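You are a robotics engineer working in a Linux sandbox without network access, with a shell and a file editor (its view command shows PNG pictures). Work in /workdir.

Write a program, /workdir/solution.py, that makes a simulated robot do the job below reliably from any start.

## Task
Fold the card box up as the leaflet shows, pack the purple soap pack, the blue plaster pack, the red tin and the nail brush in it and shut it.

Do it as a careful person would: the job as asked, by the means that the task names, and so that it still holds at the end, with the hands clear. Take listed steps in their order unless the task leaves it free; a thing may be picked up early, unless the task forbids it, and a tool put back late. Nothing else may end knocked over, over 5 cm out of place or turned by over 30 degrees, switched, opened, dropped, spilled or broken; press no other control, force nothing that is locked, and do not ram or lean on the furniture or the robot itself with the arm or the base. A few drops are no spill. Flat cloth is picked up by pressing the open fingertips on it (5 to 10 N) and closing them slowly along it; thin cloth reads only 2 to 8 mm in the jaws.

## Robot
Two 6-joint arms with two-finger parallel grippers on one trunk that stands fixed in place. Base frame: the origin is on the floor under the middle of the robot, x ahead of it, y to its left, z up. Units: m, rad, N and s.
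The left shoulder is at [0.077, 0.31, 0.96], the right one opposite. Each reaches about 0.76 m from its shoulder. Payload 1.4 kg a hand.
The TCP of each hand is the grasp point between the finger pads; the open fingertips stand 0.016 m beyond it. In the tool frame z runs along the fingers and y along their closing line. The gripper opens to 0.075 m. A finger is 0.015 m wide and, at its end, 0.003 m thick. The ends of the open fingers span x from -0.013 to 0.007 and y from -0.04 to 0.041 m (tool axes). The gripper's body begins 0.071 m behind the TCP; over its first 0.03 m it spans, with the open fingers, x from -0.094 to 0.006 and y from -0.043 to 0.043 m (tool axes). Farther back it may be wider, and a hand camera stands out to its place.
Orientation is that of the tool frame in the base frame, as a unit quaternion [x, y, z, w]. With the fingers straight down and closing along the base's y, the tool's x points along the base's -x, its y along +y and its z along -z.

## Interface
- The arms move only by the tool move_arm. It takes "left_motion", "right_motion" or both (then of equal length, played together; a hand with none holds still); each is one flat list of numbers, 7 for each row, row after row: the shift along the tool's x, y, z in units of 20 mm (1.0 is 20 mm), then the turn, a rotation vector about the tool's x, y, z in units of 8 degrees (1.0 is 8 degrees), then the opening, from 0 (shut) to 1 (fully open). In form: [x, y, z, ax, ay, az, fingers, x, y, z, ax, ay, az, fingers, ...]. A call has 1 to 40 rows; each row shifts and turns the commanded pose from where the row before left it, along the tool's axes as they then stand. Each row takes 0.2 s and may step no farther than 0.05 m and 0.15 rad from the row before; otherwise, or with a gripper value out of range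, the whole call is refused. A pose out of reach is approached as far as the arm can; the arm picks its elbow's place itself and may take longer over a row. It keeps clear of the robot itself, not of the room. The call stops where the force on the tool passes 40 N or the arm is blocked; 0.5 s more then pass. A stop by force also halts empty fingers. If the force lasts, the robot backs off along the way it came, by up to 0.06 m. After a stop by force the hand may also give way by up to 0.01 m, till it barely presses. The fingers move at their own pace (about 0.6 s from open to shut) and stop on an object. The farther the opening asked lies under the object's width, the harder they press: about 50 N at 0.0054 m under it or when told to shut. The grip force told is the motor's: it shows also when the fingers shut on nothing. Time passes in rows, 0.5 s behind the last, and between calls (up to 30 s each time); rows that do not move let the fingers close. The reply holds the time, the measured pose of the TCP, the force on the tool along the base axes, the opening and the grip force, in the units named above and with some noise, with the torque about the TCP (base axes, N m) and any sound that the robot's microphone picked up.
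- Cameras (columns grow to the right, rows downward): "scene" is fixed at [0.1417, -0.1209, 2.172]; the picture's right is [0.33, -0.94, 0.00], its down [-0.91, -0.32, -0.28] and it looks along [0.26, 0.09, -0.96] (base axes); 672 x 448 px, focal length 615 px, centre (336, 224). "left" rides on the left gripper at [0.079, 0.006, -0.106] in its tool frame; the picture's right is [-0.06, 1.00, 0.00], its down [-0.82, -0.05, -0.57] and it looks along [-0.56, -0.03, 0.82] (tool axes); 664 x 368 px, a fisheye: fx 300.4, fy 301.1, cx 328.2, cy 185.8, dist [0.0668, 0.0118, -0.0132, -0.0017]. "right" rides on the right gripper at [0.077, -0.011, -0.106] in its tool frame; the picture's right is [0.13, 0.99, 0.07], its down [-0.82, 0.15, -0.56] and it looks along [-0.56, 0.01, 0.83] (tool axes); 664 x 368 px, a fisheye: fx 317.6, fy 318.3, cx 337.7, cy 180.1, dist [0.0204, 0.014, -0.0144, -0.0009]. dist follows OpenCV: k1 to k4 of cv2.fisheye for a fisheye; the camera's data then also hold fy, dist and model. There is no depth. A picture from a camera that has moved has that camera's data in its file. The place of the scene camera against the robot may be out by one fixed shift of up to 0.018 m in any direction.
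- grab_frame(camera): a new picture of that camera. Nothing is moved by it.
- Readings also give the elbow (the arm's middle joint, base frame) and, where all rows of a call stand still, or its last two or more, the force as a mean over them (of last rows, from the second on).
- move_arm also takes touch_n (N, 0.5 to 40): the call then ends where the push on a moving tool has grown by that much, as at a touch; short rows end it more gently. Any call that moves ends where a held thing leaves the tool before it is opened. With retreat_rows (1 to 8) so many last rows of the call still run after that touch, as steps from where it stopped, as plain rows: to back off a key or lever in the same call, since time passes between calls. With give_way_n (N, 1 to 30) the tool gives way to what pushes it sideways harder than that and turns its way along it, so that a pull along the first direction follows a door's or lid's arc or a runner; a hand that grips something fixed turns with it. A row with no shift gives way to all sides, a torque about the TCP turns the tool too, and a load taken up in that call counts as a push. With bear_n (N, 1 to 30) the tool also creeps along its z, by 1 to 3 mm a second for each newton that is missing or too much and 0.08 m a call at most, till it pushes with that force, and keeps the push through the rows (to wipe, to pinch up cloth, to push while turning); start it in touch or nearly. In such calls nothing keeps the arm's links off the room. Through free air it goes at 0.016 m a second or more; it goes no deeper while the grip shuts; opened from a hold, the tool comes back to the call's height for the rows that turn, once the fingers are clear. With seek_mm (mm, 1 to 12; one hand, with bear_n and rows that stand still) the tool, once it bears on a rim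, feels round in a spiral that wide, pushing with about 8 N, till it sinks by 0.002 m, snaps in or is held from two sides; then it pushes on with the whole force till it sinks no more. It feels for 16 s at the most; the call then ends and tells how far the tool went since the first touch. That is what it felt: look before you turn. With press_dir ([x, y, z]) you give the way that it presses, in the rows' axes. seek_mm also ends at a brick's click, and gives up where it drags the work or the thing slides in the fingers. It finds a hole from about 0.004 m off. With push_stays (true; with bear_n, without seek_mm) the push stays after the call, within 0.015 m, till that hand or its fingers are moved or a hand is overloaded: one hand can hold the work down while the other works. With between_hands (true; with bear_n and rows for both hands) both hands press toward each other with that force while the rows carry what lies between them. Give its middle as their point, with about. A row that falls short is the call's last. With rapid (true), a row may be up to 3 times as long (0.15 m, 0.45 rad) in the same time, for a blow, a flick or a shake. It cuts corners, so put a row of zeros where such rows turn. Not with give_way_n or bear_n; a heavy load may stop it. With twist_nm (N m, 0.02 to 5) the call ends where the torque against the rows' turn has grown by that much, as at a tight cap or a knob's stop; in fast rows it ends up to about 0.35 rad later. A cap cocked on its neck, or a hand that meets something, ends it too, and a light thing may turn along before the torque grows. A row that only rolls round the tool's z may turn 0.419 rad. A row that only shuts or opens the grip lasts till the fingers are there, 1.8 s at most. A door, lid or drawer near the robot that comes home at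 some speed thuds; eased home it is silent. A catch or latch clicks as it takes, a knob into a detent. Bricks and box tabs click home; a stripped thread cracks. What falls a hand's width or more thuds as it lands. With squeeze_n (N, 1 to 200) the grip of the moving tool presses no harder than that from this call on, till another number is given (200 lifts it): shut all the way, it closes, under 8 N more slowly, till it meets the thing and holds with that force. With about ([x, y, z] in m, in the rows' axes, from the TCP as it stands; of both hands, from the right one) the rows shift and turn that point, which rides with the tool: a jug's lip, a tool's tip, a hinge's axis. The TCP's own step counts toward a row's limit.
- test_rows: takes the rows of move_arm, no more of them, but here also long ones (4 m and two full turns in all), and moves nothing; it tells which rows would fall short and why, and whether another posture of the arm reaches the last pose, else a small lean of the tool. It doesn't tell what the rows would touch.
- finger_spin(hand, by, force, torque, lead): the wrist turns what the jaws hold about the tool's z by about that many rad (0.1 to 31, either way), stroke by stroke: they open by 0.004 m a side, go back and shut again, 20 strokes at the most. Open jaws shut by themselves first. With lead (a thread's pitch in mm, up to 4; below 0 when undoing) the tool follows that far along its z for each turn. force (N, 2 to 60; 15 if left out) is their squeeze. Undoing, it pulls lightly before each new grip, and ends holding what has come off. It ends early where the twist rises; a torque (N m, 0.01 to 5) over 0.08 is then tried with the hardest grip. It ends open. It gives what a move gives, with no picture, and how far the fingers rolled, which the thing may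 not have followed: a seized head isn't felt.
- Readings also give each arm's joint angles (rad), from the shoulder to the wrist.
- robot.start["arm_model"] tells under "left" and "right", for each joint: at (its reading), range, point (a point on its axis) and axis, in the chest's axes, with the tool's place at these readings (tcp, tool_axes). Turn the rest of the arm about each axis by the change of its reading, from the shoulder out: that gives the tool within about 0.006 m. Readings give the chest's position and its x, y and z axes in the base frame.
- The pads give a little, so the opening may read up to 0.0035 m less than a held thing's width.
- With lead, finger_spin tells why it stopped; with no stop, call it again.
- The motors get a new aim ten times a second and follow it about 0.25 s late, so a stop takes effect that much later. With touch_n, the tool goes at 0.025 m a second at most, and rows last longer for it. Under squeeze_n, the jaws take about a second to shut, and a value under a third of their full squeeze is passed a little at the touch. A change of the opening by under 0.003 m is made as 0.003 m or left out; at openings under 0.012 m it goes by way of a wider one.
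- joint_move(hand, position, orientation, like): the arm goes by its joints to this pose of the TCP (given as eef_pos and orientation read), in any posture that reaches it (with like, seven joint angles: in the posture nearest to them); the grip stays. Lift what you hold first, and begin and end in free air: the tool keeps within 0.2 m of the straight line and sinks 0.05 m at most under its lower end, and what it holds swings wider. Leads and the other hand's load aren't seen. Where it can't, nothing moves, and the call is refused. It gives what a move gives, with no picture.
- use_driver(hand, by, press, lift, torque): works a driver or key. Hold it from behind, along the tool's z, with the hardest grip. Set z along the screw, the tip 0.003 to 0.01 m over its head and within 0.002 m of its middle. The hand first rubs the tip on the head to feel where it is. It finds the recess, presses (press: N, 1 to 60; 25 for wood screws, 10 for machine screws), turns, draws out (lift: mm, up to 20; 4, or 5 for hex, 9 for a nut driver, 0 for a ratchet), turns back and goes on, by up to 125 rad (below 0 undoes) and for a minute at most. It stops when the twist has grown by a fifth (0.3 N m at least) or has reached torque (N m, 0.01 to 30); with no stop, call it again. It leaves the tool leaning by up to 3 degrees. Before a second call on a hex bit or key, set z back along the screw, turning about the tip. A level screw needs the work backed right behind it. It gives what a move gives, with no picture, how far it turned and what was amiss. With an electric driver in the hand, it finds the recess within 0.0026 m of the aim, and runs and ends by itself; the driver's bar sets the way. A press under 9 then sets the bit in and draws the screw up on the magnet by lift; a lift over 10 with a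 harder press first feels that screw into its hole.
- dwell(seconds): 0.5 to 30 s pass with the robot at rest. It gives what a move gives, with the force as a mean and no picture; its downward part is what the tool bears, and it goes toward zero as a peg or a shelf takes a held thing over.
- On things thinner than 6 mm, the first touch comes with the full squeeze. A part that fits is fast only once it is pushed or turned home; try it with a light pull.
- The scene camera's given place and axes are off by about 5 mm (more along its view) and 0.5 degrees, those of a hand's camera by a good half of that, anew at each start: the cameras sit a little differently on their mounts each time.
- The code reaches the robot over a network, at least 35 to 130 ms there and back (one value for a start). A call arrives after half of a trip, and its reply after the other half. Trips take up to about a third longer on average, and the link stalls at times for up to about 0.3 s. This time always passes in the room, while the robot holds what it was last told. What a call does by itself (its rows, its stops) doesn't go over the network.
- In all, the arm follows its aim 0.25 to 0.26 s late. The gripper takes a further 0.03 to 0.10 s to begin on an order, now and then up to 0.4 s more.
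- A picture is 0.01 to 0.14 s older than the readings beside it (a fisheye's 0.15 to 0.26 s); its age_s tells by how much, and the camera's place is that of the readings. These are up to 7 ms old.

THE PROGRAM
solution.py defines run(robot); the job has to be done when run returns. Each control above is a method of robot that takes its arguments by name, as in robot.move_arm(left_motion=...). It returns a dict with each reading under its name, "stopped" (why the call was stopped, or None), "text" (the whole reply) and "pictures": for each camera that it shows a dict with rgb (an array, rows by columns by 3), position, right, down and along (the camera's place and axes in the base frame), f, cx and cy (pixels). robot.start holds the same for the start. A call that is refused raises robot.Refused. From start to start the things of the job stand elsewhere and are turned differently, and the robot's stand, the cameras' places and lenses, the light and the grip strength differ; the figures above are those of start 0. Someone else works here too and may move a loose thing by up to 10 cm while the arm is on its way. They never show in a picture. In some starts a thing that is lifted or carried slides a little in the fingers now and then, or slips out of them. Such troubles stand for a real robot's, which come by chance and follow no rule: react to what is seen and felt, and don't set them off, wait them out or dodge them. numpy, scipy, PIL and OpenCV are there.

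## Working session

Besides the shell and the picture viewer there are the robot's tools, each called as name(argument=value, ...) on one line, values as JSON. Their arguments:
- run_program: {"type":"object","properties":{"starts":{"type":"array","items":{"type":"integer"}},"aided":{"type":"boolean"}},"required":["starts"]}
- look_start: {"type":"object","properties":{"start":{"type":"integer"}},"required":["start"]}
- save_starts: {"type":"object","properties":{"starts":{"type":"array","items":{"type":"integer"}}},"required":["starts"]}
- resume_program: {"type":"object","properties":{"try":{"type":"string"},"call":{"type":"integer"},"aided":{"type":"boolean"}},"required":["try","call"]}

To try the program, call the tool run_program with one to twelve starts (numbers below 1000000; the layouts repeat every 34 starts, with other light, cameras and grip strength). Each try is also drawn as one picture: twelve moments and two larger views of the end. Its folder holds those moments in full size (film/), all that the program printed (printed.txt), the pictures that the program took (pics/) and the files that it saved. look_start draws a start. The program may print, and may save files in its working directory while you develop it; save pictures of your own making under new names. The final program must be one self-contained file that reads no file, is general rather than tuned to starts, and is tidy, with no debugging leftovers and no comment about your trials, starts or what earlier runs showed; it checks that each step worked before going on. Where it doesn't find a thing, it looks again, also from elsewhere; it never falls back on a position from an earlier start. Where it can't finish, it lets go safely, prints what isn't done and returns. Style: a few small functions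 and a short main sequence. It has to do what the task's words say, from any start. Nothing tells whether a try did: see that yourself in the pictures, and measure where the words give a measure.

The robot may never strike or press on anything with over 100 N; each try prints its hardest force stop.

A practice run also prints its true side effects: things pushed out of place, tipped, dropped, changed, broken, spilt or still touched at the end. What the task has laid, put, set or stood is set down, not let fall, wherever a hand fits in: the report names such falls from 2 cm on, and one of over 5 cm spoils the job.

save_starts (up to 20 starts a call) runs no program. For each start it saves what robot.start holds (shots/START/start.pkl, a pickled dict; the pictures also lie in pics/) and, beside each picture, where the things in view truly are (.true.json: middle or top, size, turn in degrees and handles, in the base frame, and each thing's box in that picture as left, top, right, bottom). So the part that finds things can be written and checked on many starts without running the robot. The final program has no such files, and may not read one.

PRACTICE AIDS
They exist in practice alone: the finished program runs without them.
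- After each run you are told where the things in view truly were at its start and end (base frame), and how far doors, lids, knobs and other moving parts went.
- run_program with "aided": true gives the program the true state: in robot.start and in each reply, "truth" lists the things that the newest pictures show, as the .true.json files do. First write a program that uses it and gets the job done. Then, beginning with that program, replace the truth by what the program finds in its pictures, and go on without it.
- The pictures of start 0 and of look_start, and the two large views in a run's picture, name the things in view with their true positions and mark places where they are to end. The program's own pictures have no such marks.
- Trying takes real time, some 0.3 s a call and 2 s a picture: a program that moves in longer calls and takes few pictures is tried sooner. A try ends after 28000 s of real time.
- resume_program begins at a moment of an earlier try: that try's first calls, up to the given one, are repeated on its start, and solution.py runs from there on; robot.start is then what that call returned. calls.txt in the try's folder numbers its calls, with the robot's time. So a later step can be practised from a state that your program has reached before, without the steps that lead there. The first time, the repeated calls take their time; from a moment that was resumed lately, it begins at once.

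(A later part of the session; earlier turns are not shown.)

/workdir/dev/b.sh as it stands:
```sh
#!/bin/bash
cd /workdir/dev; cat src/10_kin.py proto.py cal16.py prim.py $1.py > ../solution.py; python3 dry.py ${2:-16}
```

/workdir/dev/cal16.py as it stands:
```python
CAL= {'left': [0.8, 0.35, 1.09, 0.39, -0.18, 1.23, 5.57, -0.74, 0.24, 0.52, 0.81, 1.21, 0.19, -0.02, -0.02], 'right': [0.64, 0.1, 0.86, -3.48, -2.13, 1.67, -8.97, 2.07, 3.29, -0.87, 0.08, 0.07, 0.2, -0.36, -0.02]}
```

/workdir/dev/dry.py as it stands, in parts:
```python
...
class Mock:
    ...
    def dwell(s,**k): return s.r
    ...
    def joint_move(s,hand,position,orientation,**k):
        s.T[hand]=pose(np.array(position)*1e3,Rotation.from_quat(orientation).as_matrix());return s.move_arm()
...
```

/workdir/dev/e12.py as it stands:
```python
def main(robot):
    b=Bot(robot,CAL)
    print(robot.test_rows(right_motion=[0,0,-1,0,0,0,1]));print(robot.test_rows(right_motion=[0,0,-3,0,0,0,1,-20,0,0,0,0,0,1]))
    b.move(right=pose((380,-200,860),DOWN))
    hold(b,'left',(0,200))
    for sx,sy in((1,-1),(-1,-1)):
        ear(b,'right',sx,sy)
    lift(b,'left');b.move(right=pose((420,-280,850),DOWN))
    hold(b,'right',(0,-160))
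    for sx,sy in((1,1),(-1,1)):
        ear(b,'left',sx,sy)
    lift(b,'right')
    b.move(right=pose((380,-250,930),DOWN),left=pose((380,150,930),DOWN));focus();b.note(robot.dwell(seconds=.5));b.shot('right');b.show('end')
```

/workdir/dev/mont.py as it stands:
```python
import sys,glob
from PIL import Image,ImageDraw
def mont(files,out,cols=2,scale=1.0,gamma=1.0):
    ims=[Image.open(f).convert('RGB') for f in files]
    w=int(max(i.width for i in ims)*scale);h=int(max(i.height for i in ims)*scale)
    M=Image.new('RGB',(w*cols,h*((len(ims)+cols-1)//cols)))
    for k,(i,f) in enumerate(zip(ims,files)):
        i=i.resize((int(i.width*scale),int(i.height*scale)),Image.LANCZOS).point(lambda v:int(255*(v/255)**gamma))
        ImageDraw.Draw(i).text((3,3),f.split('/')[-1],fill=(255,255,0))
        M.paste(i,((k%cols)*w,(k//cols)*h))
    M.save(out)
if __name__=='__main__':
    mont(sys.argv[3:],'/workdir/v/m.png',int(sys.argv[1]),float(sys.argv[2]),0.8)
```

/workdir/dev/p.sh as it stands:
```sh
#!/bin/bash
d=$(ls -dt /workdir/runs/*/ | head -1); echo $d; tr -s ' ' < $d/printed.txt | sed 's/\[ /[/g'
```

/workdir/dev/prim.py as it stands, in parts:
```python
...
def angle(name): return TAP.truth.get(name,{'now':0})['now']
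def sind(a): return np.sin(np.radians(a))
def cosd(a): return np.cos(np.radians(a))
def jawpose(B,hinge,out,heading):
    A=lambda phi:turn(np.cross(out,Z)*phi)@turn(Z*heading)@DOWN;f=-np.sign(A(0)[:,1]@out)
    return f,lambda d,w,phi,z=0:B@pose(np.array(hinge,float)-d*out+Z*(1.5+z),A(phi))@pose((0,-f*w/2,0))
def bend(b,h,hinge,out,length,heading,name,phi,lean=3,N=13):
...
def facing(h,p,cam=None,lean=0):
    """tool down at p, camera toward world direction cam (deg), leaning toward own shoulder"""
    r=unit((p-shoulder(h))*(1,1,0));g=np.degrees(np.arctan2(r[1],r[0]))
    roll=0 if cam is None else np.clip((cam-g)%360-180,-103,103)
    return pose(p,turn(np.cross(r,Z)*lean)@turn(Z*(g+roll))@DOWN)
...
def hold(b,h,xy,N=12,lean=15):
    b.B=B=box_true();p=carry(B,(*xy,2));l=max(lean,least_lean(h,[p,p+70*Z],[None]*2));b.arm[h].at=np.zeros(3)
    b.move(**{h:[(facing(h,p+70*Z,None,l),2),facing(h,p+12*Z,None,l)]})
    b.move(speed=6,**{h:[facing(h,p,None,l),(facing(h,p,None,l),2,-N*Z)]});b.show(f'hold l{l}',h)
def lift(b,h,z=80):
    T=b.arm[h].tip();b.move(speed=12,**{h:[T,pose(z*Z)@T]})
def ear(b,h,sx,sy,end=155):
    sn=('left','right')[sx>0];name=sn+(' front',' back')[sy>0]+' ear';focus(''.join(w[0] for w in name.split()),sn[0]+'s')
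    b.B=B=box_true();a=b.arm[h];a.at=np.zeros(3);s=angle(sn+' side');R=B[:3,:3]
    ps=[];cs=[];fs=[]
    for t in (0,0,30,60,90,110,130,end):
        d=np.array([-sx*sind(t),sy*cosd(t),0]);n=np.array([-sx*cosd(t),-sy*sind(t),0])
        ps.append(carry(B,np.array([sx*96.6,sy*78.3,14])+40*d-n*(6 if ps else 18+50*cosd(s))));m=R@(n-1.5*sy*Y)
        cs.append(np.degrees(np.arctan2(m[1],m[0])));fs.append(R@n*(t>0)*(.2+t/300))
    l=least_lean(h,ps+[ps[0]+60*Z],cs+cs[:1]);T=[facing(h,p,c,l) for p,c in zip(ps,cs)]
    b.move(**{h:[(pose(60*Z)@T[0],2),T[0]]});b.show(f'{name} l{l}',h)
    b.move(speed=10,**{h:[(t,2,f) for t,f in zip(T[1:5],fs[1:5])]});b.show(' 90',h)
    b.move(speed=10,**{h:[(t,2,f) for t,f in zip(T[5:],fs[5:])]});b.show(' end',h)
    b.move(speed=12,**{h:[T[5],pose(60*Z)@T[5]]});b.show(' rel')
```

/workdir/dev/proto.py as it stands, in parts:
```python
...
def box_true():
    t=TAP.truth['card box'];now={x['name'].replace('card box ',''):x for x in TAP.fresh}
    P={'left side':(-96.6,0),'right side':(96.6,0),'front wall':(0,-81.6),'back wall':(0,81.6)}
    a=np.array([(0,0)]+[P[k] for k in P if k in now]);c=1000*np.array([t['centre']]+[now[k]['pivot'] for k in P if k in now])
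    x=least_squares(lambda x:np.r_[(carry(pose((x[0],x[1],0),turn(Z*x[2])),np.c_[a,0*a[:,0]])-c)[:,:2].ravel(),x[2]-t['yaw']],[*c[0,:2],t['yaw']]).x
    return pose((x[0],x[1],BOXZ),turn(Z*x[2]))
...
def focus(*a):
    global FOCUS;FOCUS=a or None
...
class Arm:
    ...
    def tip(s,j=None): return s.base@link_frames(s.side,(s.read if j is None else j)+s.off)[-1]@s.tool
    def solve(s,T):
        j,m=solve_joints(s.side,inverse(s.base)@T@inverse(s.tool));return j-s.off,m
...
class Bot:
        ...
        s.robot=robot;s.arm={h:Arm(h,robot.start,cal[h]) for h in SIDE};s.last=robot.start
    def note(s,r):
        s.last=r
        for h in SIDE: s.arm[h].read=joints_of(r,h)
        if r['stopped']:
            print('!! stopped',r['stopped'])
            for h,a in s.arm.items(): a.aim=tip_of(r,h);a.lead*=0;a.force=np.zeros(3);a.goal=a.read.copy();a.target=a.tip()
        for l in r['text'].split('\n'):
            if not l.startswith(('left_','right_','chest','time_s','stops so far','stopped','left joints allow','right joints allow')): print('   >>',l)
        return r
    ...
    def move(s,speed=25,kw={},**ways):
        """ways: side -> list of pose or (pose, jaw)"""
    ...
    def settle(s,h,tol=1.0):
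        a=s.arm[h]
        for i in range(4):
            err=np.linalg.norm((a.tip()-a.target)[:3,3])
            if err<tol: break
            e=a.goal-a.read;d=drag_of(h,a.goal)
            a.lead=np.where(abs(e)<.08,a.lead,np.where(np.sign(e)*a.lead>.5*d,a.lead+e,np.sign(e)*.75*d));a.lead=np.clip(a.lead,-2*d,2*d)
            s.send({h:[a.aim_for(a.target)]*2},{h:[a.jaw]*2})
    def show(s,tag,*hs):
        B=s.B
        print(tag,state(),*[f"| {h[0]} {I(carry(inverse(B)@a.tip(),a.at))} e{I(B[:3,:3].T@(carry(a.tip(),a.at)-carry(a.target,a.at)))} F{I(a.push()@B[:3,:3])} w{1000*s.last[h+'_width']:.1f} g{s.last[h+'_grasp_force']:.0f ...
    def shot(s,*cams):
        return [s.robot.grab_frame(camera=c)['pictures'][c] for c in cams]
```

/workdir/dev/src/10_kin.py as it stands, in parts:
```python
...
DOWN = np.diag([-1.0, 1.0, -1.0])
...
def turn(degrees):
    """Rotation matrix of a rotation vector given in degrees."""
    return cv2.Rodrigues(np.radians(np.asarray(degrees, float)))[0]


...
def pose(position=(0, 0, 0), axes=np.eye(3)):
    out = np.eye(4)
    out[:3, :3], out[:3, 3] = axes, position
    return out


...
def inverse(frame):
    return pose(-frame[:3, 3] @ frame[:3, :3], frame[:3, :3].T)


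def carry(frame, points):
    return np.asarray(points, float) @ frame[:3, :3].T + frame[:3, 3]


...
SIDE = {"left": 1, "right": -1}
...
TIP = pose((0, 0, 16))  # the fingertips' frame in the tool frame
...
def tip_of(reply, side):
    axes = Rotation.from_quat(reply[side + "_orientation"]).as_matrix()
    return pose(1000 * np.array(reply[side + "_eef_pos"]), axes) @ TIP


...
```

```bash
cd /workdir; dev/p.sh; d=$(ls -dt runs/*/|head -1); python3 dev/mont.py 2 1 $(ls $d/pics/*.png | tail -1) $(ls $d/film/*.png | tail -1)
```

```text
/workdir/runs/022_start16/
{'stopped': None, 'text': 'every row is in reach', 'every row is in reach': '', 'truth': [{'name': 'card box', 'centre': [0.426, -0.119, 0.743], 'size': [0.193, 0.163, 0.003], 'yaw': 0.0, 'tilt': 0, 'foot_top_z': [0.741, 0.744]}, {'name': 'purple soap pack', 'centre': [0.484, 0.269, 0.752], 'size': [0.075, 0.048, 0.023], 'yaw': 66.0, 'tilt': 0, 'foot_top_z': [0.741, 0.764]}, {'name': 'card box inside', 'top': [0.426, -0.117, 0.744], 'size': [0.166, 0.126], 'yaw': 0.0}, {'name': 'blue plaster pack', 'centre': [0.373, -0.433, 0.75], 'size': [0.069, 0.043, 0.019], 'yaw': -16.0, 'tilt': 0, 'foot_top_z': [0.741, 0.76]}, {'name': 'red tin', 'centre': [0.596, 0.329, 0.75], 'size': [0.048, 0.048, 0.019], 'yaw': -70.0, 'tilt': 0, 'foot_top_z': [0.741, 0.76]}, {'name': 'nail brush', 'centre': [0.553, -0.408, 0.752], 'size': [0.078, 0.031, 0.021], 'yaw': 9.0, 'tilt': 0, 'foot_top_z': [0.741, 0.762]}, {'name': 'card box left side', 'centre': [0.318, -0.118, 0.765], 'moves': 'turns', 'axis': [0.01, 1.0, 0.0], 'pivot': [0.33, -0.118, 0.743], 'now': 63.3, 'shut_open': [90.0, 0.0]}, {'name': 'card box left front ear', 'centre': [0.318, -0.225, 0.765], 'handles': [[0.322, -0.248, 0.756]], 'moves': 'turns', 'axis': [-0.45, 0.0,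 0.89], 'pivot': [0.318, -0.196, 0.766], 'now': 0.0, 'shut_open': [90.0, 0.0]}, {'name': 'card box front wall', 'centre': [0.426, -0.226, 0.743], 'moves': 'turns', 'axis': [-1.0, 0.01, 0.0], 'pivot': [0.426, -0.2, 0.742], 'now': 0.3, 'shut_open': [90.0, 0.0]}, {'name': 'card box left back ear', 'centre': [0.319, -0.011, 0.765], 'handles': [[0.324, 0.011, 0.756]], 'moves': 'turns', 'axis': [0.45, 0.0, -0.89], 'pivot': [0.318, -0.04, 0.766], 'now': 0.2, 'shut_open': [90.0, 0.0]}, {'name': 'card box wall top', 'centre': [0.425, -0.255, 0.743], 'moves': 'turns', 'axis': [-1.0, 0.01, 0.0], 'pivot': [0.425, -0.251, 0.743], 'now': 0.0, 'shut_open': [90.0, 0.0]}, {'name': 'card box inner wall', 'centre': [0.425, -0.283, 0.743], 'handles': [[0.425, -0.3, 0.743]], 'moves': 'turns', 'axis': [-1.0, 0.01, 0.0], 'pivot': [0.425, -0.258, 0.743], 'now': 0.0, 'shut_open': [90.0, 0.0]}, {'name': 'card box back wall', 'centre': [0.427, -0.011, 0.743], 'moves': 'turns', 'axis': [1.0, -0.01, 0.0], 'pivot': [0.427, -0.037, 0.743], 'now': -0.0, 'shut_open': [90.0, 0.0]}, {'name': 'card box right side', 'centre': [0.529, -0.119, 0.767], 'moves': 'turns', 'axis': [-0.01, -1.0, 0.0], 'pivot': [0.523, -0.119, 0.743], 'now': 76.2, 'shut_open': [90.0, 0.0]}, {'name': 'card box right front ear', 'centre': [0.53, -0.227, 0.767], 'handles': [[0.53, -0.249, 0.762]], 'moves': 'turns', 'axis': [-0.24, 0.0, -0.97], 'pivot': [0.529, -0.197, 0.768], 'now': -3.3, 'shut_open': [90.0, 0.0]}, {'name': 'card box left lid wing', 'centre': [0.316, 0.095, 0.743], 'handles': [[0.301, 0.107, 0.743]], 'moves': 'turns', 'axis': [0.01, 1.0, 0.0], 'pivot': [0.336, 0.091, 0.742], 'now': 0.0, 'shut_open': [90.0, 0.0]}], 'pictures': {}}
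{'stopped': None, 'text': 'right hand would fall short: row 2 (row 2: joint 4 at its end (1 is at the shoulder); short by 0.15 m and 0.0 rad; no clear posture reaches the last pose from here)', 'right hand would fall short': 'row 2 (row 2: joint 4 at its end (1 is at the shoulder); short by 0.15 m and 0.0 rad; no clear posture reaches the last pose from here)', 'truth': [{'name': 'card box', 'centre': [0.426, -0.119, 0.743], 'size': [0.193, 0.163, 0.003], 'yaw': 0.0, 'tilt': 0, 'foot_top_z': [0.741, 0.744]}, {'name': 'purple soap pack', 'centre': [0.484, 0.269, 0.752], 'size': [0.075, 0.048, 0.023], 'yaw': 66.0, 'tilt': 0, 'foot_top_z': [0.741, 0.764]}, {'name': 'card box inside', 'top': [0.426, -0.117, 0.744], 'size': [0.166, 0.126], 'yaw': 0.0}, {'name': 'blue plaster pack', 'centre': [0.373, -0.433, 0.75], 'size': [0.069, 0.043, 0.019], 'yaw': -16.0, 'tilt': 0, 'foot_top_z': [0.741, 0.76]}, {'name': 'red tin', 'centre': [0.596, 0.329, 0.75], 'size': [0.048, 0.048, 0.019], 'yaw': -70.0, 'tilt': 0, 'foot_top_z': [0.741, 0.76]}, {'name': 'nail brush', 'centre': [0.553, -0.408, 0.752], 'size': [0.078, 0.031, 0.021], 'yaw': 9.0, 'tilt': 0, 'foot_top_z': [0.741, 0.762]}, {'name': 'card box left side', 'centre': [0.318, -0.118, 0.765], 'moves': 'turns', 'axis': [0.01, 1.0, 0.0], 'pivot': [0.33, -0.118, 0.743], 'now': 63.3, 'shut_open': [90.0, 0.0]}, {'name': 'card box left front ear', 'centre': [0.318, -0.225, 0.765], 'handles': [[0.322, -0.248, 0.756]], 'moves': 'turns', 'axis': [-0.45, 0.0, 0.89], 'pivot': [0.318, -0.196, 0.766], 'now': 0.0, 'shut_open': [90.0, 0.0]}, {'name': 'card box front wall', 'centre': [0.426, -0.226, 0.743], 'moves': 'turns', 'axis': [-1.0, 0.01, 0.0], 'pivot': [0.426, -0.2, 0.742], 'now': 0.3, 'shut_open': [90.0, 0.0]}, {'name': 'card box left back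 ear', 'centre': [0.319, -0.011, 0.765], 'handles': [[0.324, 0.011, 0.756]], 'moves': 'turns', 'axis': [0.45, 0.0, -0.89], 'pivot': [0.318, -0.04, 0.766], 'now': 0.2, 'shut_open': [90.0, 0.0]}, {'name': 'card box wall top', 'centre': [0.425, -0.255, 0.743], 'moves': 'turns', 'axis': [-1.0, 0.01, 0.0], 'pivot': [0.425, -0.251, 0.743], 'now': 0.0, 'shut_open': [90.0, 0.0]}, {'name': 'card box inner wall', 'centre': [0.425, -0.283, 0.743], 'handles': [[0.425, -0.3, 0.743]], 'moves': 'turns', 'axis': [-1.0, 0.01, 0.0], 'pivot': [0.425, -0.258, 0.743], 'now': 0.0, 'shut_open': [90.0, 0.0]}, {'name': 'card box back wall', 'centre': [0.427, -0.011, 0.743], 'moves': 'turns', 'axis': [1.0, -0.01, 0.0], 'pivot': [0.427, -0.037, 0.743], 'now': -0.0, 'shut_open': [90.0, 0.0]}, {'name': 'card box right side', 'centre': [0.529, -0.119, 0.767], 'moves': 'turns', 'axis': [-0.01, -1.0, 0.0], 'pivot': [0.523, -0.119, 0.743], 'now': 76.2, 'shut_open': [90.0, 0.0]}, {'name': 'card box right front ear', 'centre': [0.53, -0.227, 0.767], 'handles': [[0.53, -0.249, 0.762]], 'moves': 'turns', 'axis': [-0.24, 0.0, -0.97], 'pivot': [0.529, -0.197, 0.768], 'now': -3.3, 'shut_open': [90.0, 0.0]}, {'name': 'card box left lid wing', 'centre': [0.316, 0.095, 0.743], 'handles': [[0.301, 0.107, 0.743]], 'moves': 'turns', 'axis': [0.01, 1.0, 0.0], 'pivot': [0.336, 0.091, 0.742], 'now': 0.0, 'shut_open': [90.0, 0.0]}], 'pictures': {}}
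hold l15 #5 box 426,-119,743 0 t0 ls=63 rs=76 rfe=-3 rbe=-4 | l -3,201,1 e-3,1,-1 F0,0,-12 w1.9 g0
 >> right hand out of reach, approached as far as the arm can: row 10 (row 10: joint 4 at its end (1 is at the shoulder); short by 0.01 m and 0.035 rad)
 File "solution.py", line 115, in run
 File "solution.py", line 280, in main
 File "solution.py", line 270, in ear
 File "solution.py", line 196, in move
 File "solution.py", line 182, in send
 if 'out of reach' in r['text']: raise RuntimeError('short')
RuntimeError: short
 ls: cannot access 'runs/022_start16//pics/*.png': No such file or directory
```

View /workdir/v/m.png

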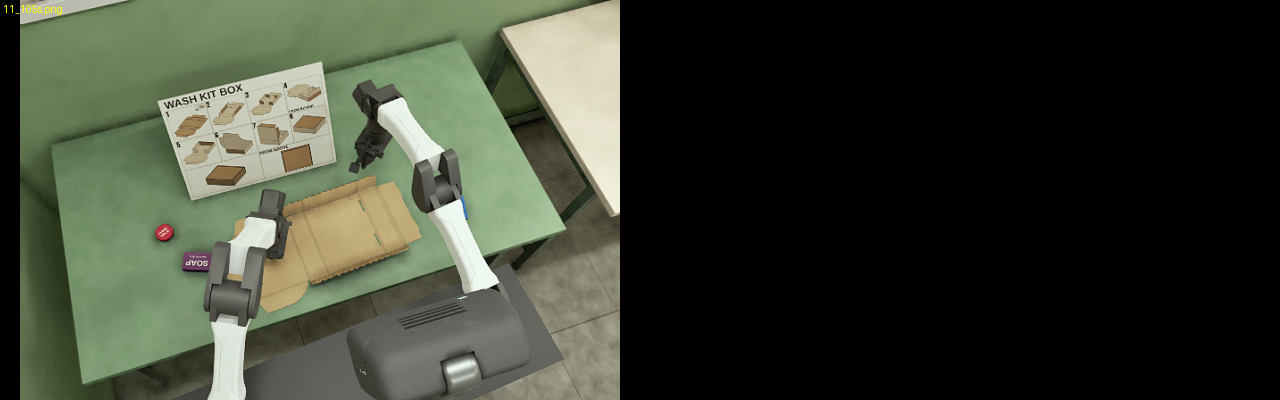

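```bash
cd /workdir/dev; python3 - <<'E'
s=open('proto.py').read()
s=s.replace("    def note(s,r):","""    def sync(s,*hs):
        for h in hs or SIDE:
            a=s.arm[h];T=tip_of(s.last,h);T=pose(2*Z)@T;C=T@inverse(TIP)
            s.note(s.robot.joint_move(hand=h,position=list(C[:3,3]/1e3),orientation=list(Rotation.from_matrix(C[:3,:3]).as_quat()),like=list(s.last[h+'_joint angles'])))
            a.aim=T;a.lead*=0;a.force=np.zeros(3);a.goal=a.read.copy();a.target=a.tip()
    def go(s,**to):
        js={h:(s.arm[h].goal,s.arm[h].solve(T[0] if isinstance(T,tuple) else T)[0]) for h,T in to.items()}
        n=int(max(abs(b-a).max() for a,b in js.values())/5)+1
        s.move(speed=45,**{h:[(s.arm[h].tip(a+(b-a)*(k+1)/n),to[h][1] if isinstance(to[h],tuple) else s.arm[h].jaw) for k in range(n)] for h,(a,b) in js.items()})
    def note(s,r):""")
open('proto.py','w').write(s)
s=open('prim.py').read()
s=s.replace("b.move(**{h:[(pose(60*Z)@T[0],2),T[0]]})","b.go(**{h:(pose(65*Z)@T[0],2)});b.move(**{h:T[0]})")
s=s.replace("b.move(**{h:[(facing(h,p+70*Z,None,l),2),facing(h,p+12*Z,None,l)]})","b.go(**{h:(facing(h,p+75*Z,None,l),2)});b.move(**{h:facing(h,p+12*Z,None,l)})")
open('prim.py','w').write(s)
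E
sed -i '/test_rows/c\    b.sync()' e12.py; ./b.sh e12
```

```text
DRY FAIL <string>", line 293, in main
  File "<string>", line 280, in ear
  File "<string>", line 203, in move
  File "<string>", line 148, in aim_for
RuntimeError: reach left [255.5 -13.2 756.5] [ -65.4   31.7   24.8  -58.3    0.2 -122.4] -3.1446162842249805
```

```bash
cd /workdir/dev; sed -i 's/m=R@(n-1.5\*sy\*Y)/m=R@(-.45*X-sy*Y)/' prim.py; ./b.sh e12
```

```text
dry ok
```

resume_program(try="021_start16", call=41, aided=true)

```text
start 16: the program ran to its end; ended at 170 s after 35 calls; force stops 0; side effects: none; picture: runs/023_start16/film.png
truly, at the start (base frame, m): card box middle [0.412, -0.129, 0.742], turned 1.0 degrees; purple soap pack middle [0.484, 0.269, 0.752], turned 66.0 degrees; card box inside top [0.412, -0.127, 0.744], turned 1.0 degrees; blue plaster pack middle [0.373, -0.433, 0.75], turned -16.0 degrees; red tin middle [0.596, 0.329, 0.75], turned -70.0 degrees; nail brush middle [0.553, -0.408, 0.752], turned 9.0 degrees; card box lid flap middle [0.408, 0.178, 0.742], turned to 0.0 degrees (shut 90.0, open 0.0); card box inner wall middle [0.414, -0.294, 0.742], turned to -0.0 degrees (shut 90.0, open 0.0); card box left front ear middle [0.291, -0.238, 0.742], turned to -0.0 degrees (shut 90.0, open 0.0); card box wall top middle [0.414, -0.265, 0.742], turned to -0.0 degrees (shut 90.0, open 0.0); card box left lid wing middle [0.297, 0.082, 0.742], turned to 0.0 degrees (shut 90.0, open 0.0); card box front wall middle [0.413, -0.236, 0.742], turned to -0.0 degrees (shut 90.0, open 0.0); card box lid middle [0.409, 0.08, 0.742], turned to 0.0 degrees (shut 90.0, open 0.0)
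truly, at the end (base frame, m): card box middle [0.454, -0.104, 0.743], turned 5.0 degrees; purple soap pack middle [0.484, 0.273, 0.752], turned 66.0 degrees; card box inside top [0.454, -0.102, 0.744], turned 5.0 degrees; blue plaster pack middle [0.373, -0.433, 0.75], turned -16.0 degrees; red tin middle [0.596, 0.329, 0.75], turned -70.0 degrees; nail brush middle [0.553, -0.408, 0.752], turned 9.0 degrees; card box left front ear middle [0.358, -0.22, 0.767], turned to 9.8 degrees (shut 90.0, open 0.0); card box lid flap middle [0.426, 0.201, 0.743], turned to 0.1 degrees (shut 90.0, open 0.0); card box lid middle [0.435, 0.104, 0.742], turned to 0.0 degrees (shut 90.0, open 0.0); card box left lid wing middle [0.324, 0.098, 0.743], turned to 0.1 degrees (shut 90.0, open 0.0); card box wall top middle [0.466, -0.24, 0.743], turned to -0.1 degrees (shut 90.0, open 0.0); card box inner wall middle [0.469, -0.268, 0.743], turned to 0.1 degrees (shut 90.0, open 0.0); card box front wall middle [0.464, -0.211, 0.743], turned to 0.0 degrees (shut 90.0, open 0.0); card box left side middle [0.344, -0.114, 0.764], turned to 56.7 degrees (shut 90.0, open 0.0); card box left back ear middle [0.359, -0.027, 0.779], turned to 76.2 degrees (shut 90.0, open 0.0); card box back wall middle [0.444, 0.003, 0.743], turned to -0.0 degrees (shut 90.0, open 0.0)
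truly, parts that move: card box lid flap turns from 90 (shut) to 0 (open) degrees: 0 at the start, 0 to 0.1 on the way, 0.1 at the end; card box inner wall turns from 90 (shut) to 0 (open) degrees: -0 at the start, -0 to 1.8 on the way, 0.1 at the end; card box left front ear turns from 90 (shut) to 0 (open) degrees: -0 at the start, -0 to 25.4 on the way, 9.8 at the end; card box wall top turns from 90 (shut) to 0 (open) degrees: -0 at the start, -0.1 to 3.4 on the way, -0.1 at the end; card box left lid wing turns from 90 (shut) to 0 (open) degrees: 0 at the start, 0 to 0.1 on the way, 0.1 at the end; card box front wall turns from 90 (shut) to 0 (open) degrees: -0 at the start, -6.9 to 0.3 on the way, 0 at the end; card box lid turns from 90 (shut) to 0 (open) degrees: 0 at the start, -0.1 to 8.9 on the way, 0 at the end; card box left side turns from 90 (shut) to 0 (open) degrees: 63.3 at the start, 56.7 to 107 on the way, 56.7 at the end
```

```bash
cd /workdir; cat > dev/v.sh <<'E'
#!/bin/bash
cd /workdir; dev/p.sh | cut -c1-260 | tail -${1:-70}; d=$(ls -dt runs/*/|head -1); python3 dev/mont.py 2 1 $(ls $d/pics/*.png 2>/dev/null| tail -${2:-1}) $(ls $d/film/*.png | tail -1)
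E
chmod +x dev/v.sh; dev/v.sh
```

```text
/workdir/runs/023_start16/
hold l15 #6 box 426,-119,743 0 t0 ls=63 rs=76 rfe=-3 rbe=-4 | l -6,196,1 e-6,-4,-1 F1,1,-12 w1.9 g0
right front ear l0 #8 box 426,-119,743 0 t0 rs=28 rfe=-2 | r 145,-116,21 e18,2,7 F-3,0,0 w2.2 g0
 90 #9 box 426,-119,743 0 t0 rs=79 rfe=10 | r 103,-110,47 e47,-26,33 F-2,7,-14 w2.2 g0
 end #10 box 426,-118,743 0 t0 rs=67 | r 78,-44,14 e4,1,0 F0,0,-1 w2.5 g0
 rel #11 box 426,-118,743 0 t0 rs=67
left front ear l0 #13 box 426,-118,743 0 t0 ls=63 | r -140,-116,15 e-3,2,1 F1,-1,3 w2.5 g0
 90 #14 box 428,-117,745 0 t2 ls=107 lfe=25 | r -88,-103,14 e-31,-18,0 F2,5,-9 w1.9 g0
 end #15 box 429,-108,744 -1 t1 ls=107 lfe=20 | r -96,-79,14 e-22,-34,0 F-1,8,-12 w1.9 g0
 rel #16 box 436,-106,766 1 t11 ls=100 lfe=25
hold l15 #21 box 454,-104,743 5 t0 ls=63 lfe=10 | r -3,-160,1 e-3,0,-1 F0,0,-12 w2.5 g0
right back ear l15 #23 box 454,-104,743 5 t0 rs=49 rbe=-5 | l 142,119,20 e8,1,6 F-1,-1,-2 w1.5 g0
 90 #24 box 454,-104,742 5 t0 rs=86 rbe=90 | l 63,86,15 e6,1,1 F-1,0,1 w1.9 g0
 end #25 box 454,-104,743 5 t0 rs=66 rbe=152 | l 80,49,14 e6,4,0 F0,-1,-1 w1.9 g0
 rel #26 box 454,-104,743 5 t0 rs=57 rbe=78
left back ear l0 #28 box 454,-104,743 5 t0 ls=63 | l -140,122,12 e-3,4,-2 F0,0,2 w1.5 g0
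 90 #29 box 454,-104,743 5 t0 ls=73 lbe=95 | l -56,85,14 e1,1,0 F0,-1,0 w1.9 g0
 end #30 box 454,-104,743 5 t0 ls=58 lbe=148 | l -75,47,12 e-1,2,-2 F0,0,1 w1.9 g0
 rel #31 box 454,-104,743 5 t0 ls=57 lbe=76
end #35 box 454,-104,743 5 t0 ls=57 lfe=10 lbe=76 rs=57 rbe=78
 
```

View /workdir/v/m.png

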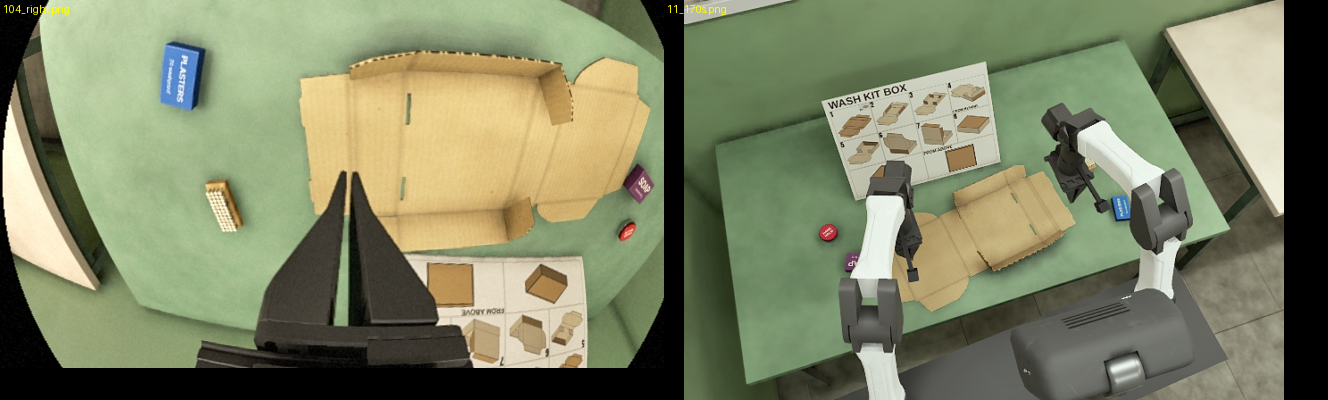

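```bash
cd /workdir/dev; cat > e13.py <<'E'
def main(robot):
    b=Bot(robot,CAL);b.sync('right');a=b.arm['right']
    def edge():
        B=box_true();t=angle('left side');return B,carry(B,(-96.6-51.2*cosd(t)-1.5*sind(t),0,51.2*sind(t)-1.5*cosd(t)))
    for tag,hd,depths in(('back',-90,((4,5),(12,8),(20,11),(28,15),(36,19),(43,23))),('slant',0,((5,13),(15,24),(30,40)))):
        for k,(dep,th) in enumerate(depths):
            B,e=edge();A=B[:3,:3]@turn(Z*hd)@DOWN;P=lambda s,d:pose(e-s*B[:3,0]-d*Z,A)
            if k==0: b.go(right=(P(35,-35),0))
            b.move(right=P(th+14,dep));b.settle('right',1.5)
            for s in range(th+4,-6,-3):
                b.move(speed=6,right=P(s,dep));B2,e2=edge()
                if np.linalg.norm(e2-e)>1.3: break
            print(tag,'out,up',((e2-a.tip()[:3,3])@B[:3,:3])[::2],angle('left side'))
            b.move(right=P(th+14,dep))
        b.move(right=P(th+14,-35))
E
./b.sh e13
```

```text
DRY FAIL string>", line 290, in main
  File "<string>", line 168, in go
  File "<string>", line 203, in move
  File "<string>", line 148, in aim_for
RuntimeError: reach right [ 229.1 -131.9  776. ] [  33.7    7.7   55.6  -60.7    2.1 -125.1] -5.47370267327764
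```

```bash
cd /workdir/dev; sed -i "s/'back',-90/'back',90/" e13.py; ./b.sh e13
```

```text
dry ok
```

resume_program(try="021_start16", call=41, aided=true)

```text
start 16: the program ran to its end; ended at 195 s after 100 calls; force stops 0; side effects: none; picture: runs/024_start16/film.png
truly, at the start (base frame, m): card box middle [0.412, -0.129, 0.742], turned 1.0 degrees; purple soap pack middle [0.484, 0.269, 0.752], turned 66.0 degrees; card box inside top [0.412, -0.127, 0.744], turned 1.0 degrees; blue plaster pack middle [0.373, -0.433, 0.75], turned -16.0 degrees; red tin middle [0.596, 0.329, 0.75], turned -70.0 degrees; nail brush middle [0.553, -0.408, 0.752], turned 9.0 degrees; card box lid flap middle [0.408, 0.178, 0.742], turned to 0.0 degrees (shut 90.0, open 0.0); card box inner wall middle [0.414, -0.294, 0.742], turned to -0.0 degrees (shut 90.0, open 0.0); card box left front ear middle [0.291, -0.238, 0.742], turned to -0.0 degrees (shut 90.0, open 0.0); card box wall top middle [0.414, -0.265, 0.742], turned to -0.0 degrees (shut 90.0, open 0.0); card box left lid wing middle [0.297, 0.082, 0.742], turned to 0.0 degrees (shut 90.0, open 0.0); card box front wall middle [0.413, -0.236, 0.742], turned to -0.0 degrees (shut 90.0, open 0.0); card box lid middle [0.409, 0.08, 0.742], turned to 0.0 degrees (shut 90.0, open 0.0)
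truly, at the end (base frame, m): card box middle [0.449, -0.118, 0.743], turned 2.0 degrees; purple soap pack middle [0.484, 0.269, 0.752], turned 66.0 degrees; card box inside top [0.449, -0.116, 0.744], turned 2.0 degrees; blue plaster pack middle [0.373, -0.433, 0.75], turned -16.0 degrees; red tin middle [0.596, 0.329, 0.75], turned -70.0 degrees; nail brush middle [0.553, -0.408, 0.752], turned 9.0 degrees; card box left side middle [0.339, -0.122, 0.764], turned to 57.9 degrees (shut 90.0, open 0.0); card box left back ear middle [0.334, -0.016, 0.764], turned to 0.2 degrees (shut 90.0, open 0.0); card box left front ear middle [0.343, -0.23, 0.764], turned to 0.0 degrees (shut 90.0, open 0.0); card box front wall middle [0.453, -0.225, 0.743], turned to 0.3 degrees (shut 90.0, open 0.0); card box back wall middle [0.444, -0.01, 0.743], turned to -0.0 degrees (shut 90.0, open 0.0); card box left lid wing middle [0.328, 0.09, 0.743], turned to 0.0 degrees (shut 90.0, open 0.0); card box wall top middle [0.454, -0.254, 0.743], turned to 0.0 degrees (shut 90.0, open 0.0); card box inner wall middle [0.456, -0.282, 0.743], turned to 0.0 degrees (shut 90.0, open 0.0); card box right side middle [0.551, -0.113, 0.767], turned to 76.2 degrees (shut 90.0, open 0.0); card box lid middle [0.44, 0.091, 0.742], turned to 0.0 degrees (shut 90.0, open 0.0)
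truly, parts that move: card box lid flap turns from 90 (shut) to 0 (open) degrees: 0 at the start, 0 to 0 on the way, 0 at the end; card box inner wall turns from 90 (shut) to 0 (open) degrees: -0 at the start, -0 to -0 on the way, 0 at the end; card box left front ear turns from 90 (shut) to 0 (open) degrees: -0 at the start, -0 to -0 on the way, 0 at the end; card box wall top turns from 90 (shut) to 0 (open) degrees: -0 at the start, -0 to -0 on the way, 0 at the end; card box left lid wing turns from 90 (shut) to 0 (open) degrees: 0 at the start, 0 to 0 on the way, 0 at the end; card box front wall turns from 90 (shut) to 0 (open) degrees: -0 at the start, -0 to 0.3 on the way, 0.3 at the end; card box lid turns from 90 (shut) to 0 (open) degrees: 0 at the start, 0 to 0 on the way, 0 at the end; card box left side turns from 90 (shut) to 0 (open) degrees: 63.3 at the start, 57.9 to 63.3 on the way, 57.9 at the end
```

```bash
cd /workdir; dev/v.sh
```

```text
/workdir/runs/024_start16/
back out,up [2.5 4.5] 63.3
back out,up [4. 12.6] 63.3
back out,up [5.5 20.4] 63.3
back out,up [7.8 28.6] 63.3
back out,up [11.4 36.3] 63.2
back out,up [13.9 43.7] 63.2
slant out,up [10.1 5.6] 62.6
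slant out,up [20.9 16.3] 60.2
slant out,up [34. 31.2] 58.6
 
```

```bash
cd /workdir/dev
sed -i 's/m=R@(-.45\*X-sy\*Y)/m=R@(-.3*sx*X-sy*Y)/; s/18+50\*cosd(s)/30+50*cosd(s)/; s/sy\*78.3,14/sy*78.3,17/; s/-103,103/-106,106/' prim.py
cat >> prim.py <<'E'
def dirn(t): return np.array([0,-cosd(t),sind(t)])
def roll(b,h):
    b.B=B=box_true();a=b.arm[h];a.at=np.zeros(3);focus('fw','wt','iw','ls','rs','lfe','rfe');R=B[:3,:3]
    f,P=jawpose(B,(0,-81.6,0),-Y,0)
    def tipI(tf,tt,rho): return 51.1*dirn(tf)+6.7*dirn(tf+tt)+rho*dirn(tf+2*tt)+1.5*dirn(tf+2*tt-90)
    Q=lambda p,w,lean:P(p[1],w,-lean,p[2]-1.5)
    s=np.array([0,-122,1.])
    b.go(**{h:(Q(s+70*Z,0,30),0)});b.move(**{h:Q(s+8*Z,0,30)});b.move(speed=6,**{h:[(Q(s,0,30),0,-Z),(Q(s+20*Y,0,30),0,-Z)]});b.show('under',h)
    for tfs in((20,35,50),(65,80,90)):
        b.move(speed=10,**{h:[(Q(tipI(t,8+t*.17,27)+4*dirn(t*1.3-90),0,30),0,R@dirn(t*1.3+100)*1.2) for t in tfs]});b.show(f'tf{tfs[-1]}',h)
    b.shot(h,'left')
    for tt,rho,lean,F in((35,25,35,3),(45,25,30,5),(55,27,20,5),(67,30,6,5),(80,32,0,5),(90,33,0,4)):
        p=tipI(90,tt,rho);w=(p[1]+1.5)/cosd(lean)
        b.move(speed=5,**{h:[(Q(p,w,lean),w if tt<90 else 5,R@(F*Y-4*Z*(tt<75)))]});b.show(f'tt{tt}',h)
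        if tt in(45,67): b.shot(h,'left')
    b.move(speed=8,**{h:[(Q(p+5*Y,20,0),22),Q(p+80*Z,20,0)]});b.show('rel')
E
cat > e12.py <<'E'
def main(robot):
    b=Bot(robot,CAL);b.sync()
    b.move(right=pose((380,-200,860),DOWN))
    hold(b,'right',(0,-160))
    for sx,sy in((1,1),(-1,1)):
        ear(b,'left',sx,sy,145)
    lift(b,'right');b.move(left=pose((420,100,850),DOWN))
    hold(b,'left',(0,200))
    for sx,sy in((1,-1),(-1,-1)):
        ear(b,'right',sx,sy,145)
    lift(b,'left');b.go(right=pose((420,-280,850),DOWN))
    bend(b,'right',(0,-139.4,0),-Y,48.1,0,'inner wall',45)
    b.move(right=pose((420,-330,850),DOWN))
    hold(b,'left',(0,30),lean=35);focus();b.show('ready')
    roll(b,'right')
    b.move(right=pose((420,-250,900),DOWN));focus();b.note(robot.dwell(seconds=.5));b.shot('right');b.show('end')
E
./b.sh e12
```

```text
dry ok
```

resume_program(try="021_start16", call=41, aided=true)

```text
start 16: the program ran to its end; ended at 224 s after 67 calls; force stops 0; side effects: cw kit is still touched; picture: runs/025_start16/film.png
truly, at the start (base frame, m): card box middle [0.412, -0.129, 0.742], turned 1.0 degrees; purple soap pack middle [0.484, 0.269, 0.752], turned 66.0 degrees; card box inside top [0.412, -0.127, 0.744], turned 1.0 degrees; blue plaster pack middle [0.373, -0.433, 0.75], turned -16.0 degrees; red tin middle [0.596, 0.329, 0.75], turned -70.0 degrees; nail brush middle [0.553, -0.408, 0.752], turned 9.0 degrees; card box lid flap middle [0.408, 0.178, 0.742], turned to 0.0 degrees (shut 90.0, open 0.0); card box inner wall middle [0.414, -0.294, 0.742], turned to -0.0 degrees (shut 90.0, open 0.0); card box left front ear middle [0.291, -0.238, 0.742], turned to -0.0 degrees (shut 90.0, open 0.0); card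 box wall top middle [0.414, -0.265, 0.742], turned to -0.0 degrees (shut 90.0, open 0.0); card box left lid wing middle [0.297, 0.082, 0.742], turned to 0.0 degrees (shut 90.0, open 0.0); card box front wall middle [0.413, -0.236, 0.742], turned to -0.0 degrees (shut 90.0, open 0.0); card box lid middle [0.409, 0.08, 0.742], turned to 0.0 degrees (shut 90.0, open 0.0)
truly, at the end (base frame, m): card box middle [0.493, -0.122, 0.742], turned -2.0 degrees; purple soap pack middle [0.484, 0.269, 0.752], turned 66.0 degrees; card box inside top [0.493, -0.12, 0.744], turned -2.0 degrees; blue plaster pack middle [0.373, -0.433, 0.75], turned -16.0 degrees; red tin middle [0.596, 0.329, 0.75], turned -70.0 degrees; nail brush middle [0.553, -0.408, 0.752], turned 9.0 degrees; card box back wall middle [0.497, -0.015, 0.743], turned to 0.0 degrees (shut 90.0, open 0.0); card box left side middle [0.38, -0.119, 0.762], turned to 49.0 degrees (shut 90.0, open 0.0); card box right back ear middle [0.581, -0.038, 0.778], turned to 73.0 degrees (shut 90.0, open 0.0); card box left back ear middle [0.389, -0.013, 0.767], turned to 14.8 degrees (shut 90.0, open 0.0); card box inner wall middle [0.49, -0.223, 0.822], turned to 20.5 degrees (shut 90.0, open 0.0); card box right side middle [0.602, -0.126, 0.765], turned to 60.2 degrees (shut 90.0, open 0.0); card box front wall middle [0.49, -0.213, 0.767], turned to 69.6 degrees (shut 90.0, open 0.0); card box wall top middle [0.49, -0.223, 0.794], turned to 1.5 degrees (shut 90.0, open 0.0); card box left front ear middle [0.4, -0.2, 0.781], turned to 85.1 degrees (shut 90.0, open 0.0); card box right front ear middle [0.575, -0.201, 0.779], turned to 93.2 degrees (shut 90.0, open 0.0)
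truly, parts that move: card box lid flap turns from 90 (shut) to 0 (open) degrees: 0 at the start, -0.2 to 0.1 on the way, 0.1 at the end; card box inner wall turns from 90 (shut) to 0 (open) degrees: -0 at the start, -0 to 41 on the way, 20.5 at the end; card box left front ear turns from 90 (shut) to 0 (open) degrees: -0 at the start, -0.1 to 150.2 on the way, 85.1 at the end; card box wall top turns from 90 (shut) to 0 (open) degrees: -0 at the start, -0.5 to 14.2 on the way, 1.5 at the end; card box left lid wing turns from 90 (shut) to 0 (open) degrees: 0 at the start, 0 to 0.8 on the way, 0.8 at the end; card box front wall turns from 90 (shut) to 0 (open) degrees: -0 at the start, -3 to 123.5 on the way, 69.6 at the end; card box lid turns from 90 (shut) to 0 (open) degrees: 0 at the start, -1.2 to 9.9 on the way, -0 at the end; card box left side turns from 90 (shut) to 0 (open) degrees: 63.3 at the start, 33 to 101.8 on the way, 49 at the end
```

```bash
cd /workdir; dev/v.sh 60 7
```

```text
/workdir/runs/025_start16/
hold l15 #6 box 426,-119,743 0 t0 ls=63 rs=76 rfe=-3 rbe=-4 | r -4,-159,1 e-4,1,-1 F0,0,-12 w2.5 g0
right back ear l15 #8 box 426,-119,743 0 t0 rs=76 rbe=-2 | l 134,117,14 e-4,-1,-3 F0,1,2 w1.9 g0
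 90 #9 box 426,-119,743 0 t0 rs=86 rbe=89 | l 60,86,17 e3,2,0 F0,-1,-2 w1.9 g0
 end #10 box 426,-119,743 0 t0 rs=79 rbe=144 | l 74,51,17 e5,2,0 F0,-1,-1 w1.9 g0
 rel #11 box 426,-119,743 0 t0 rs=64 rbe=74
left back ear l0 #13 box 426,-119,743 0 t0 ls=63 | l -151,121,16 e-2,3,-1 F0,0,1 w1.9 g0
 90 #14 box 426,-119,744 0 t1 ls=98 lbe=34 | l -85,114,18 e-28,29,1 F3,-5,-4 w1.2 g0
 end #15 box 427,-120,744 -1 t1 ls=100 lbe=30 | l -96,97,18 e-27,48,1 F1,-7,-7 w0.9 g0
 rel #16 box 431,-123,767 -2 t11 ls=102 lbe=34
hold l15 #21 box 459,-138,743 -9 t0 ls=63 lbe=15 | l -5,203,0 e-5,3,-2 F0,0,-12 w1.9 g0
right front ear l6 #23 box 459,-138,743 -9 t0 rs=64 rfe=-3 | r 144,-117,14 e-4,1,-3 F0,-1,2 w2.5 g0
 90 #24 box 459,-138,743 -9 t0 rs=92 rfe=90 | r 62,-85,18 e5,-1,1 F-1,1,-2 w2.5 g0
 end #25 box 459,-138,743 -9 t0 rs=79 rfe=143 | r 70,-50,17 e1,-1,0 F0,1,-2 w2.5 g0
 rel #26 box 459,-138,743 -9 t0 rs=69 rfe=73
left front ear l0 #28 box 459,-138,743 -9 t0 ls=63 | r -153,-120,16 e-4,-2,-1 F0,0,-1 w2.5 g0
 90 #29 box 465,-136,744 -8 t0 ls=100 lfe=24 | r -87,-107,15 e-30,-23,-2 F2,5,-6 w1.9 g0
 end #30 box 471,-133,743 -7 t0 ls=100 lfe=9 | r -92,-85,13 e-23,-36,-4 F0,8,-9 w1.9 g0
 rel #31 box 474,-132,764 -6 t9 ls=100 lfe=10
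inner wall pinch #39 box 493,-129,743 -2 t0 | r -2,-162,-3 e-2,-1,-3 F0,0,-10 w45.6 g12
 tilt #40 box 493,-129,742 -2 t0 iw=40 | r -1,-139,3 e-1,0,0 F0,1,-10 w45.0 g10
 rel #42 box 493,-122,743 -2 t0 iw=14
hold l35 #46 box 493,-122,742 -2 t0 iw=14 | l -6,28,3 e-6,-2,1 F2,0,-13 w1.9 g0
ready #46 box 493,-122,742 -2 t0 ls=63 lfe=10 lbe=15 iw=14 rs=70 rfe=73 rbe=73
under #49 box 493,-122,742 -2 t0 ls=63 lfe=10 iw=14 rs=70 rfe=73 | r 0,-191,-1 e0,-7,-2 F0,2,-2 w0.0 g38
tf50 #50 box 493,-122,742 -2 t0 ls=42 lfe=35 fw=28 wt=14 iw=41 rs=70 rfe=73 | r -3,-136,66 e-3,-11,-4 F0,4,-2 w0.0 g38
tf90 #51 box 493,-122,742 -2 t0 ls=33 lfe=90 fw=79 wt=11 iw=38 rs=70 rfe=85 | r -1,-70,84 e-1,-6,5 F0,3,-2 w0.0 g38
tt35 #54 box 493,-122,742 -2 t0 ls=36 lfe=111 fw=97 wt=10 iw=35 rs=70 rfe=111 | r -1,-57,67 e-1,12,11 F0,1,-5 w34.4 g0
tt45 #55 box 493,-122,742 -2 t0 ls=38 lfe=120 fw=107 wt=8 iw=28 rs=66 rfe=148 | r -1,-47,65 e-1,20,17 F-1,3,-9 w36.9 g0
tt55 #58 box 493,-122,742 -2 t0 ls=40 lfe=126 fw=110 wt=10 iw=33 rs=62 rfe=152 | r 0,-42,62 e0,25,21 F0,2,-9 w36.9 g0
tt67 #59 box 493,-122,742 -2 t0 ls=42 lfe=136 fw=116 wt=14 iw=37 rs=55 rfe=157 | r 0,-36,55 e0,32,22 F0,1,-10 w31.0 g0
tt80 #62 box 493,-122,742 -2 t0 ls=42 lfe=145 fw=120 wt=14 iw=38 rs=50 rfe=160 | r 0,-37,50 e0,36,27 F0,0,-9 w20.5 g2
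tt90 #63 box 493,-122,742 -2 t0 ls=41 lfe=150 fw=124 wt=13 iw=36 rs=45 rfe=160 | r 1,-41,47 e1,37,29 F1,-1,-8 w4.7 g1
rel #64 box 493,-122,742 -2 t0 ls=49 lfe=92 fw=88 wt=2 iw=21 rs=60 rfe=93
end #67 box 493,-122,742 -2 t0 ls=49 lfe=85 fw=70 lbe=15 iw=20 rs=60 rfe=93 rbe=73
 
```

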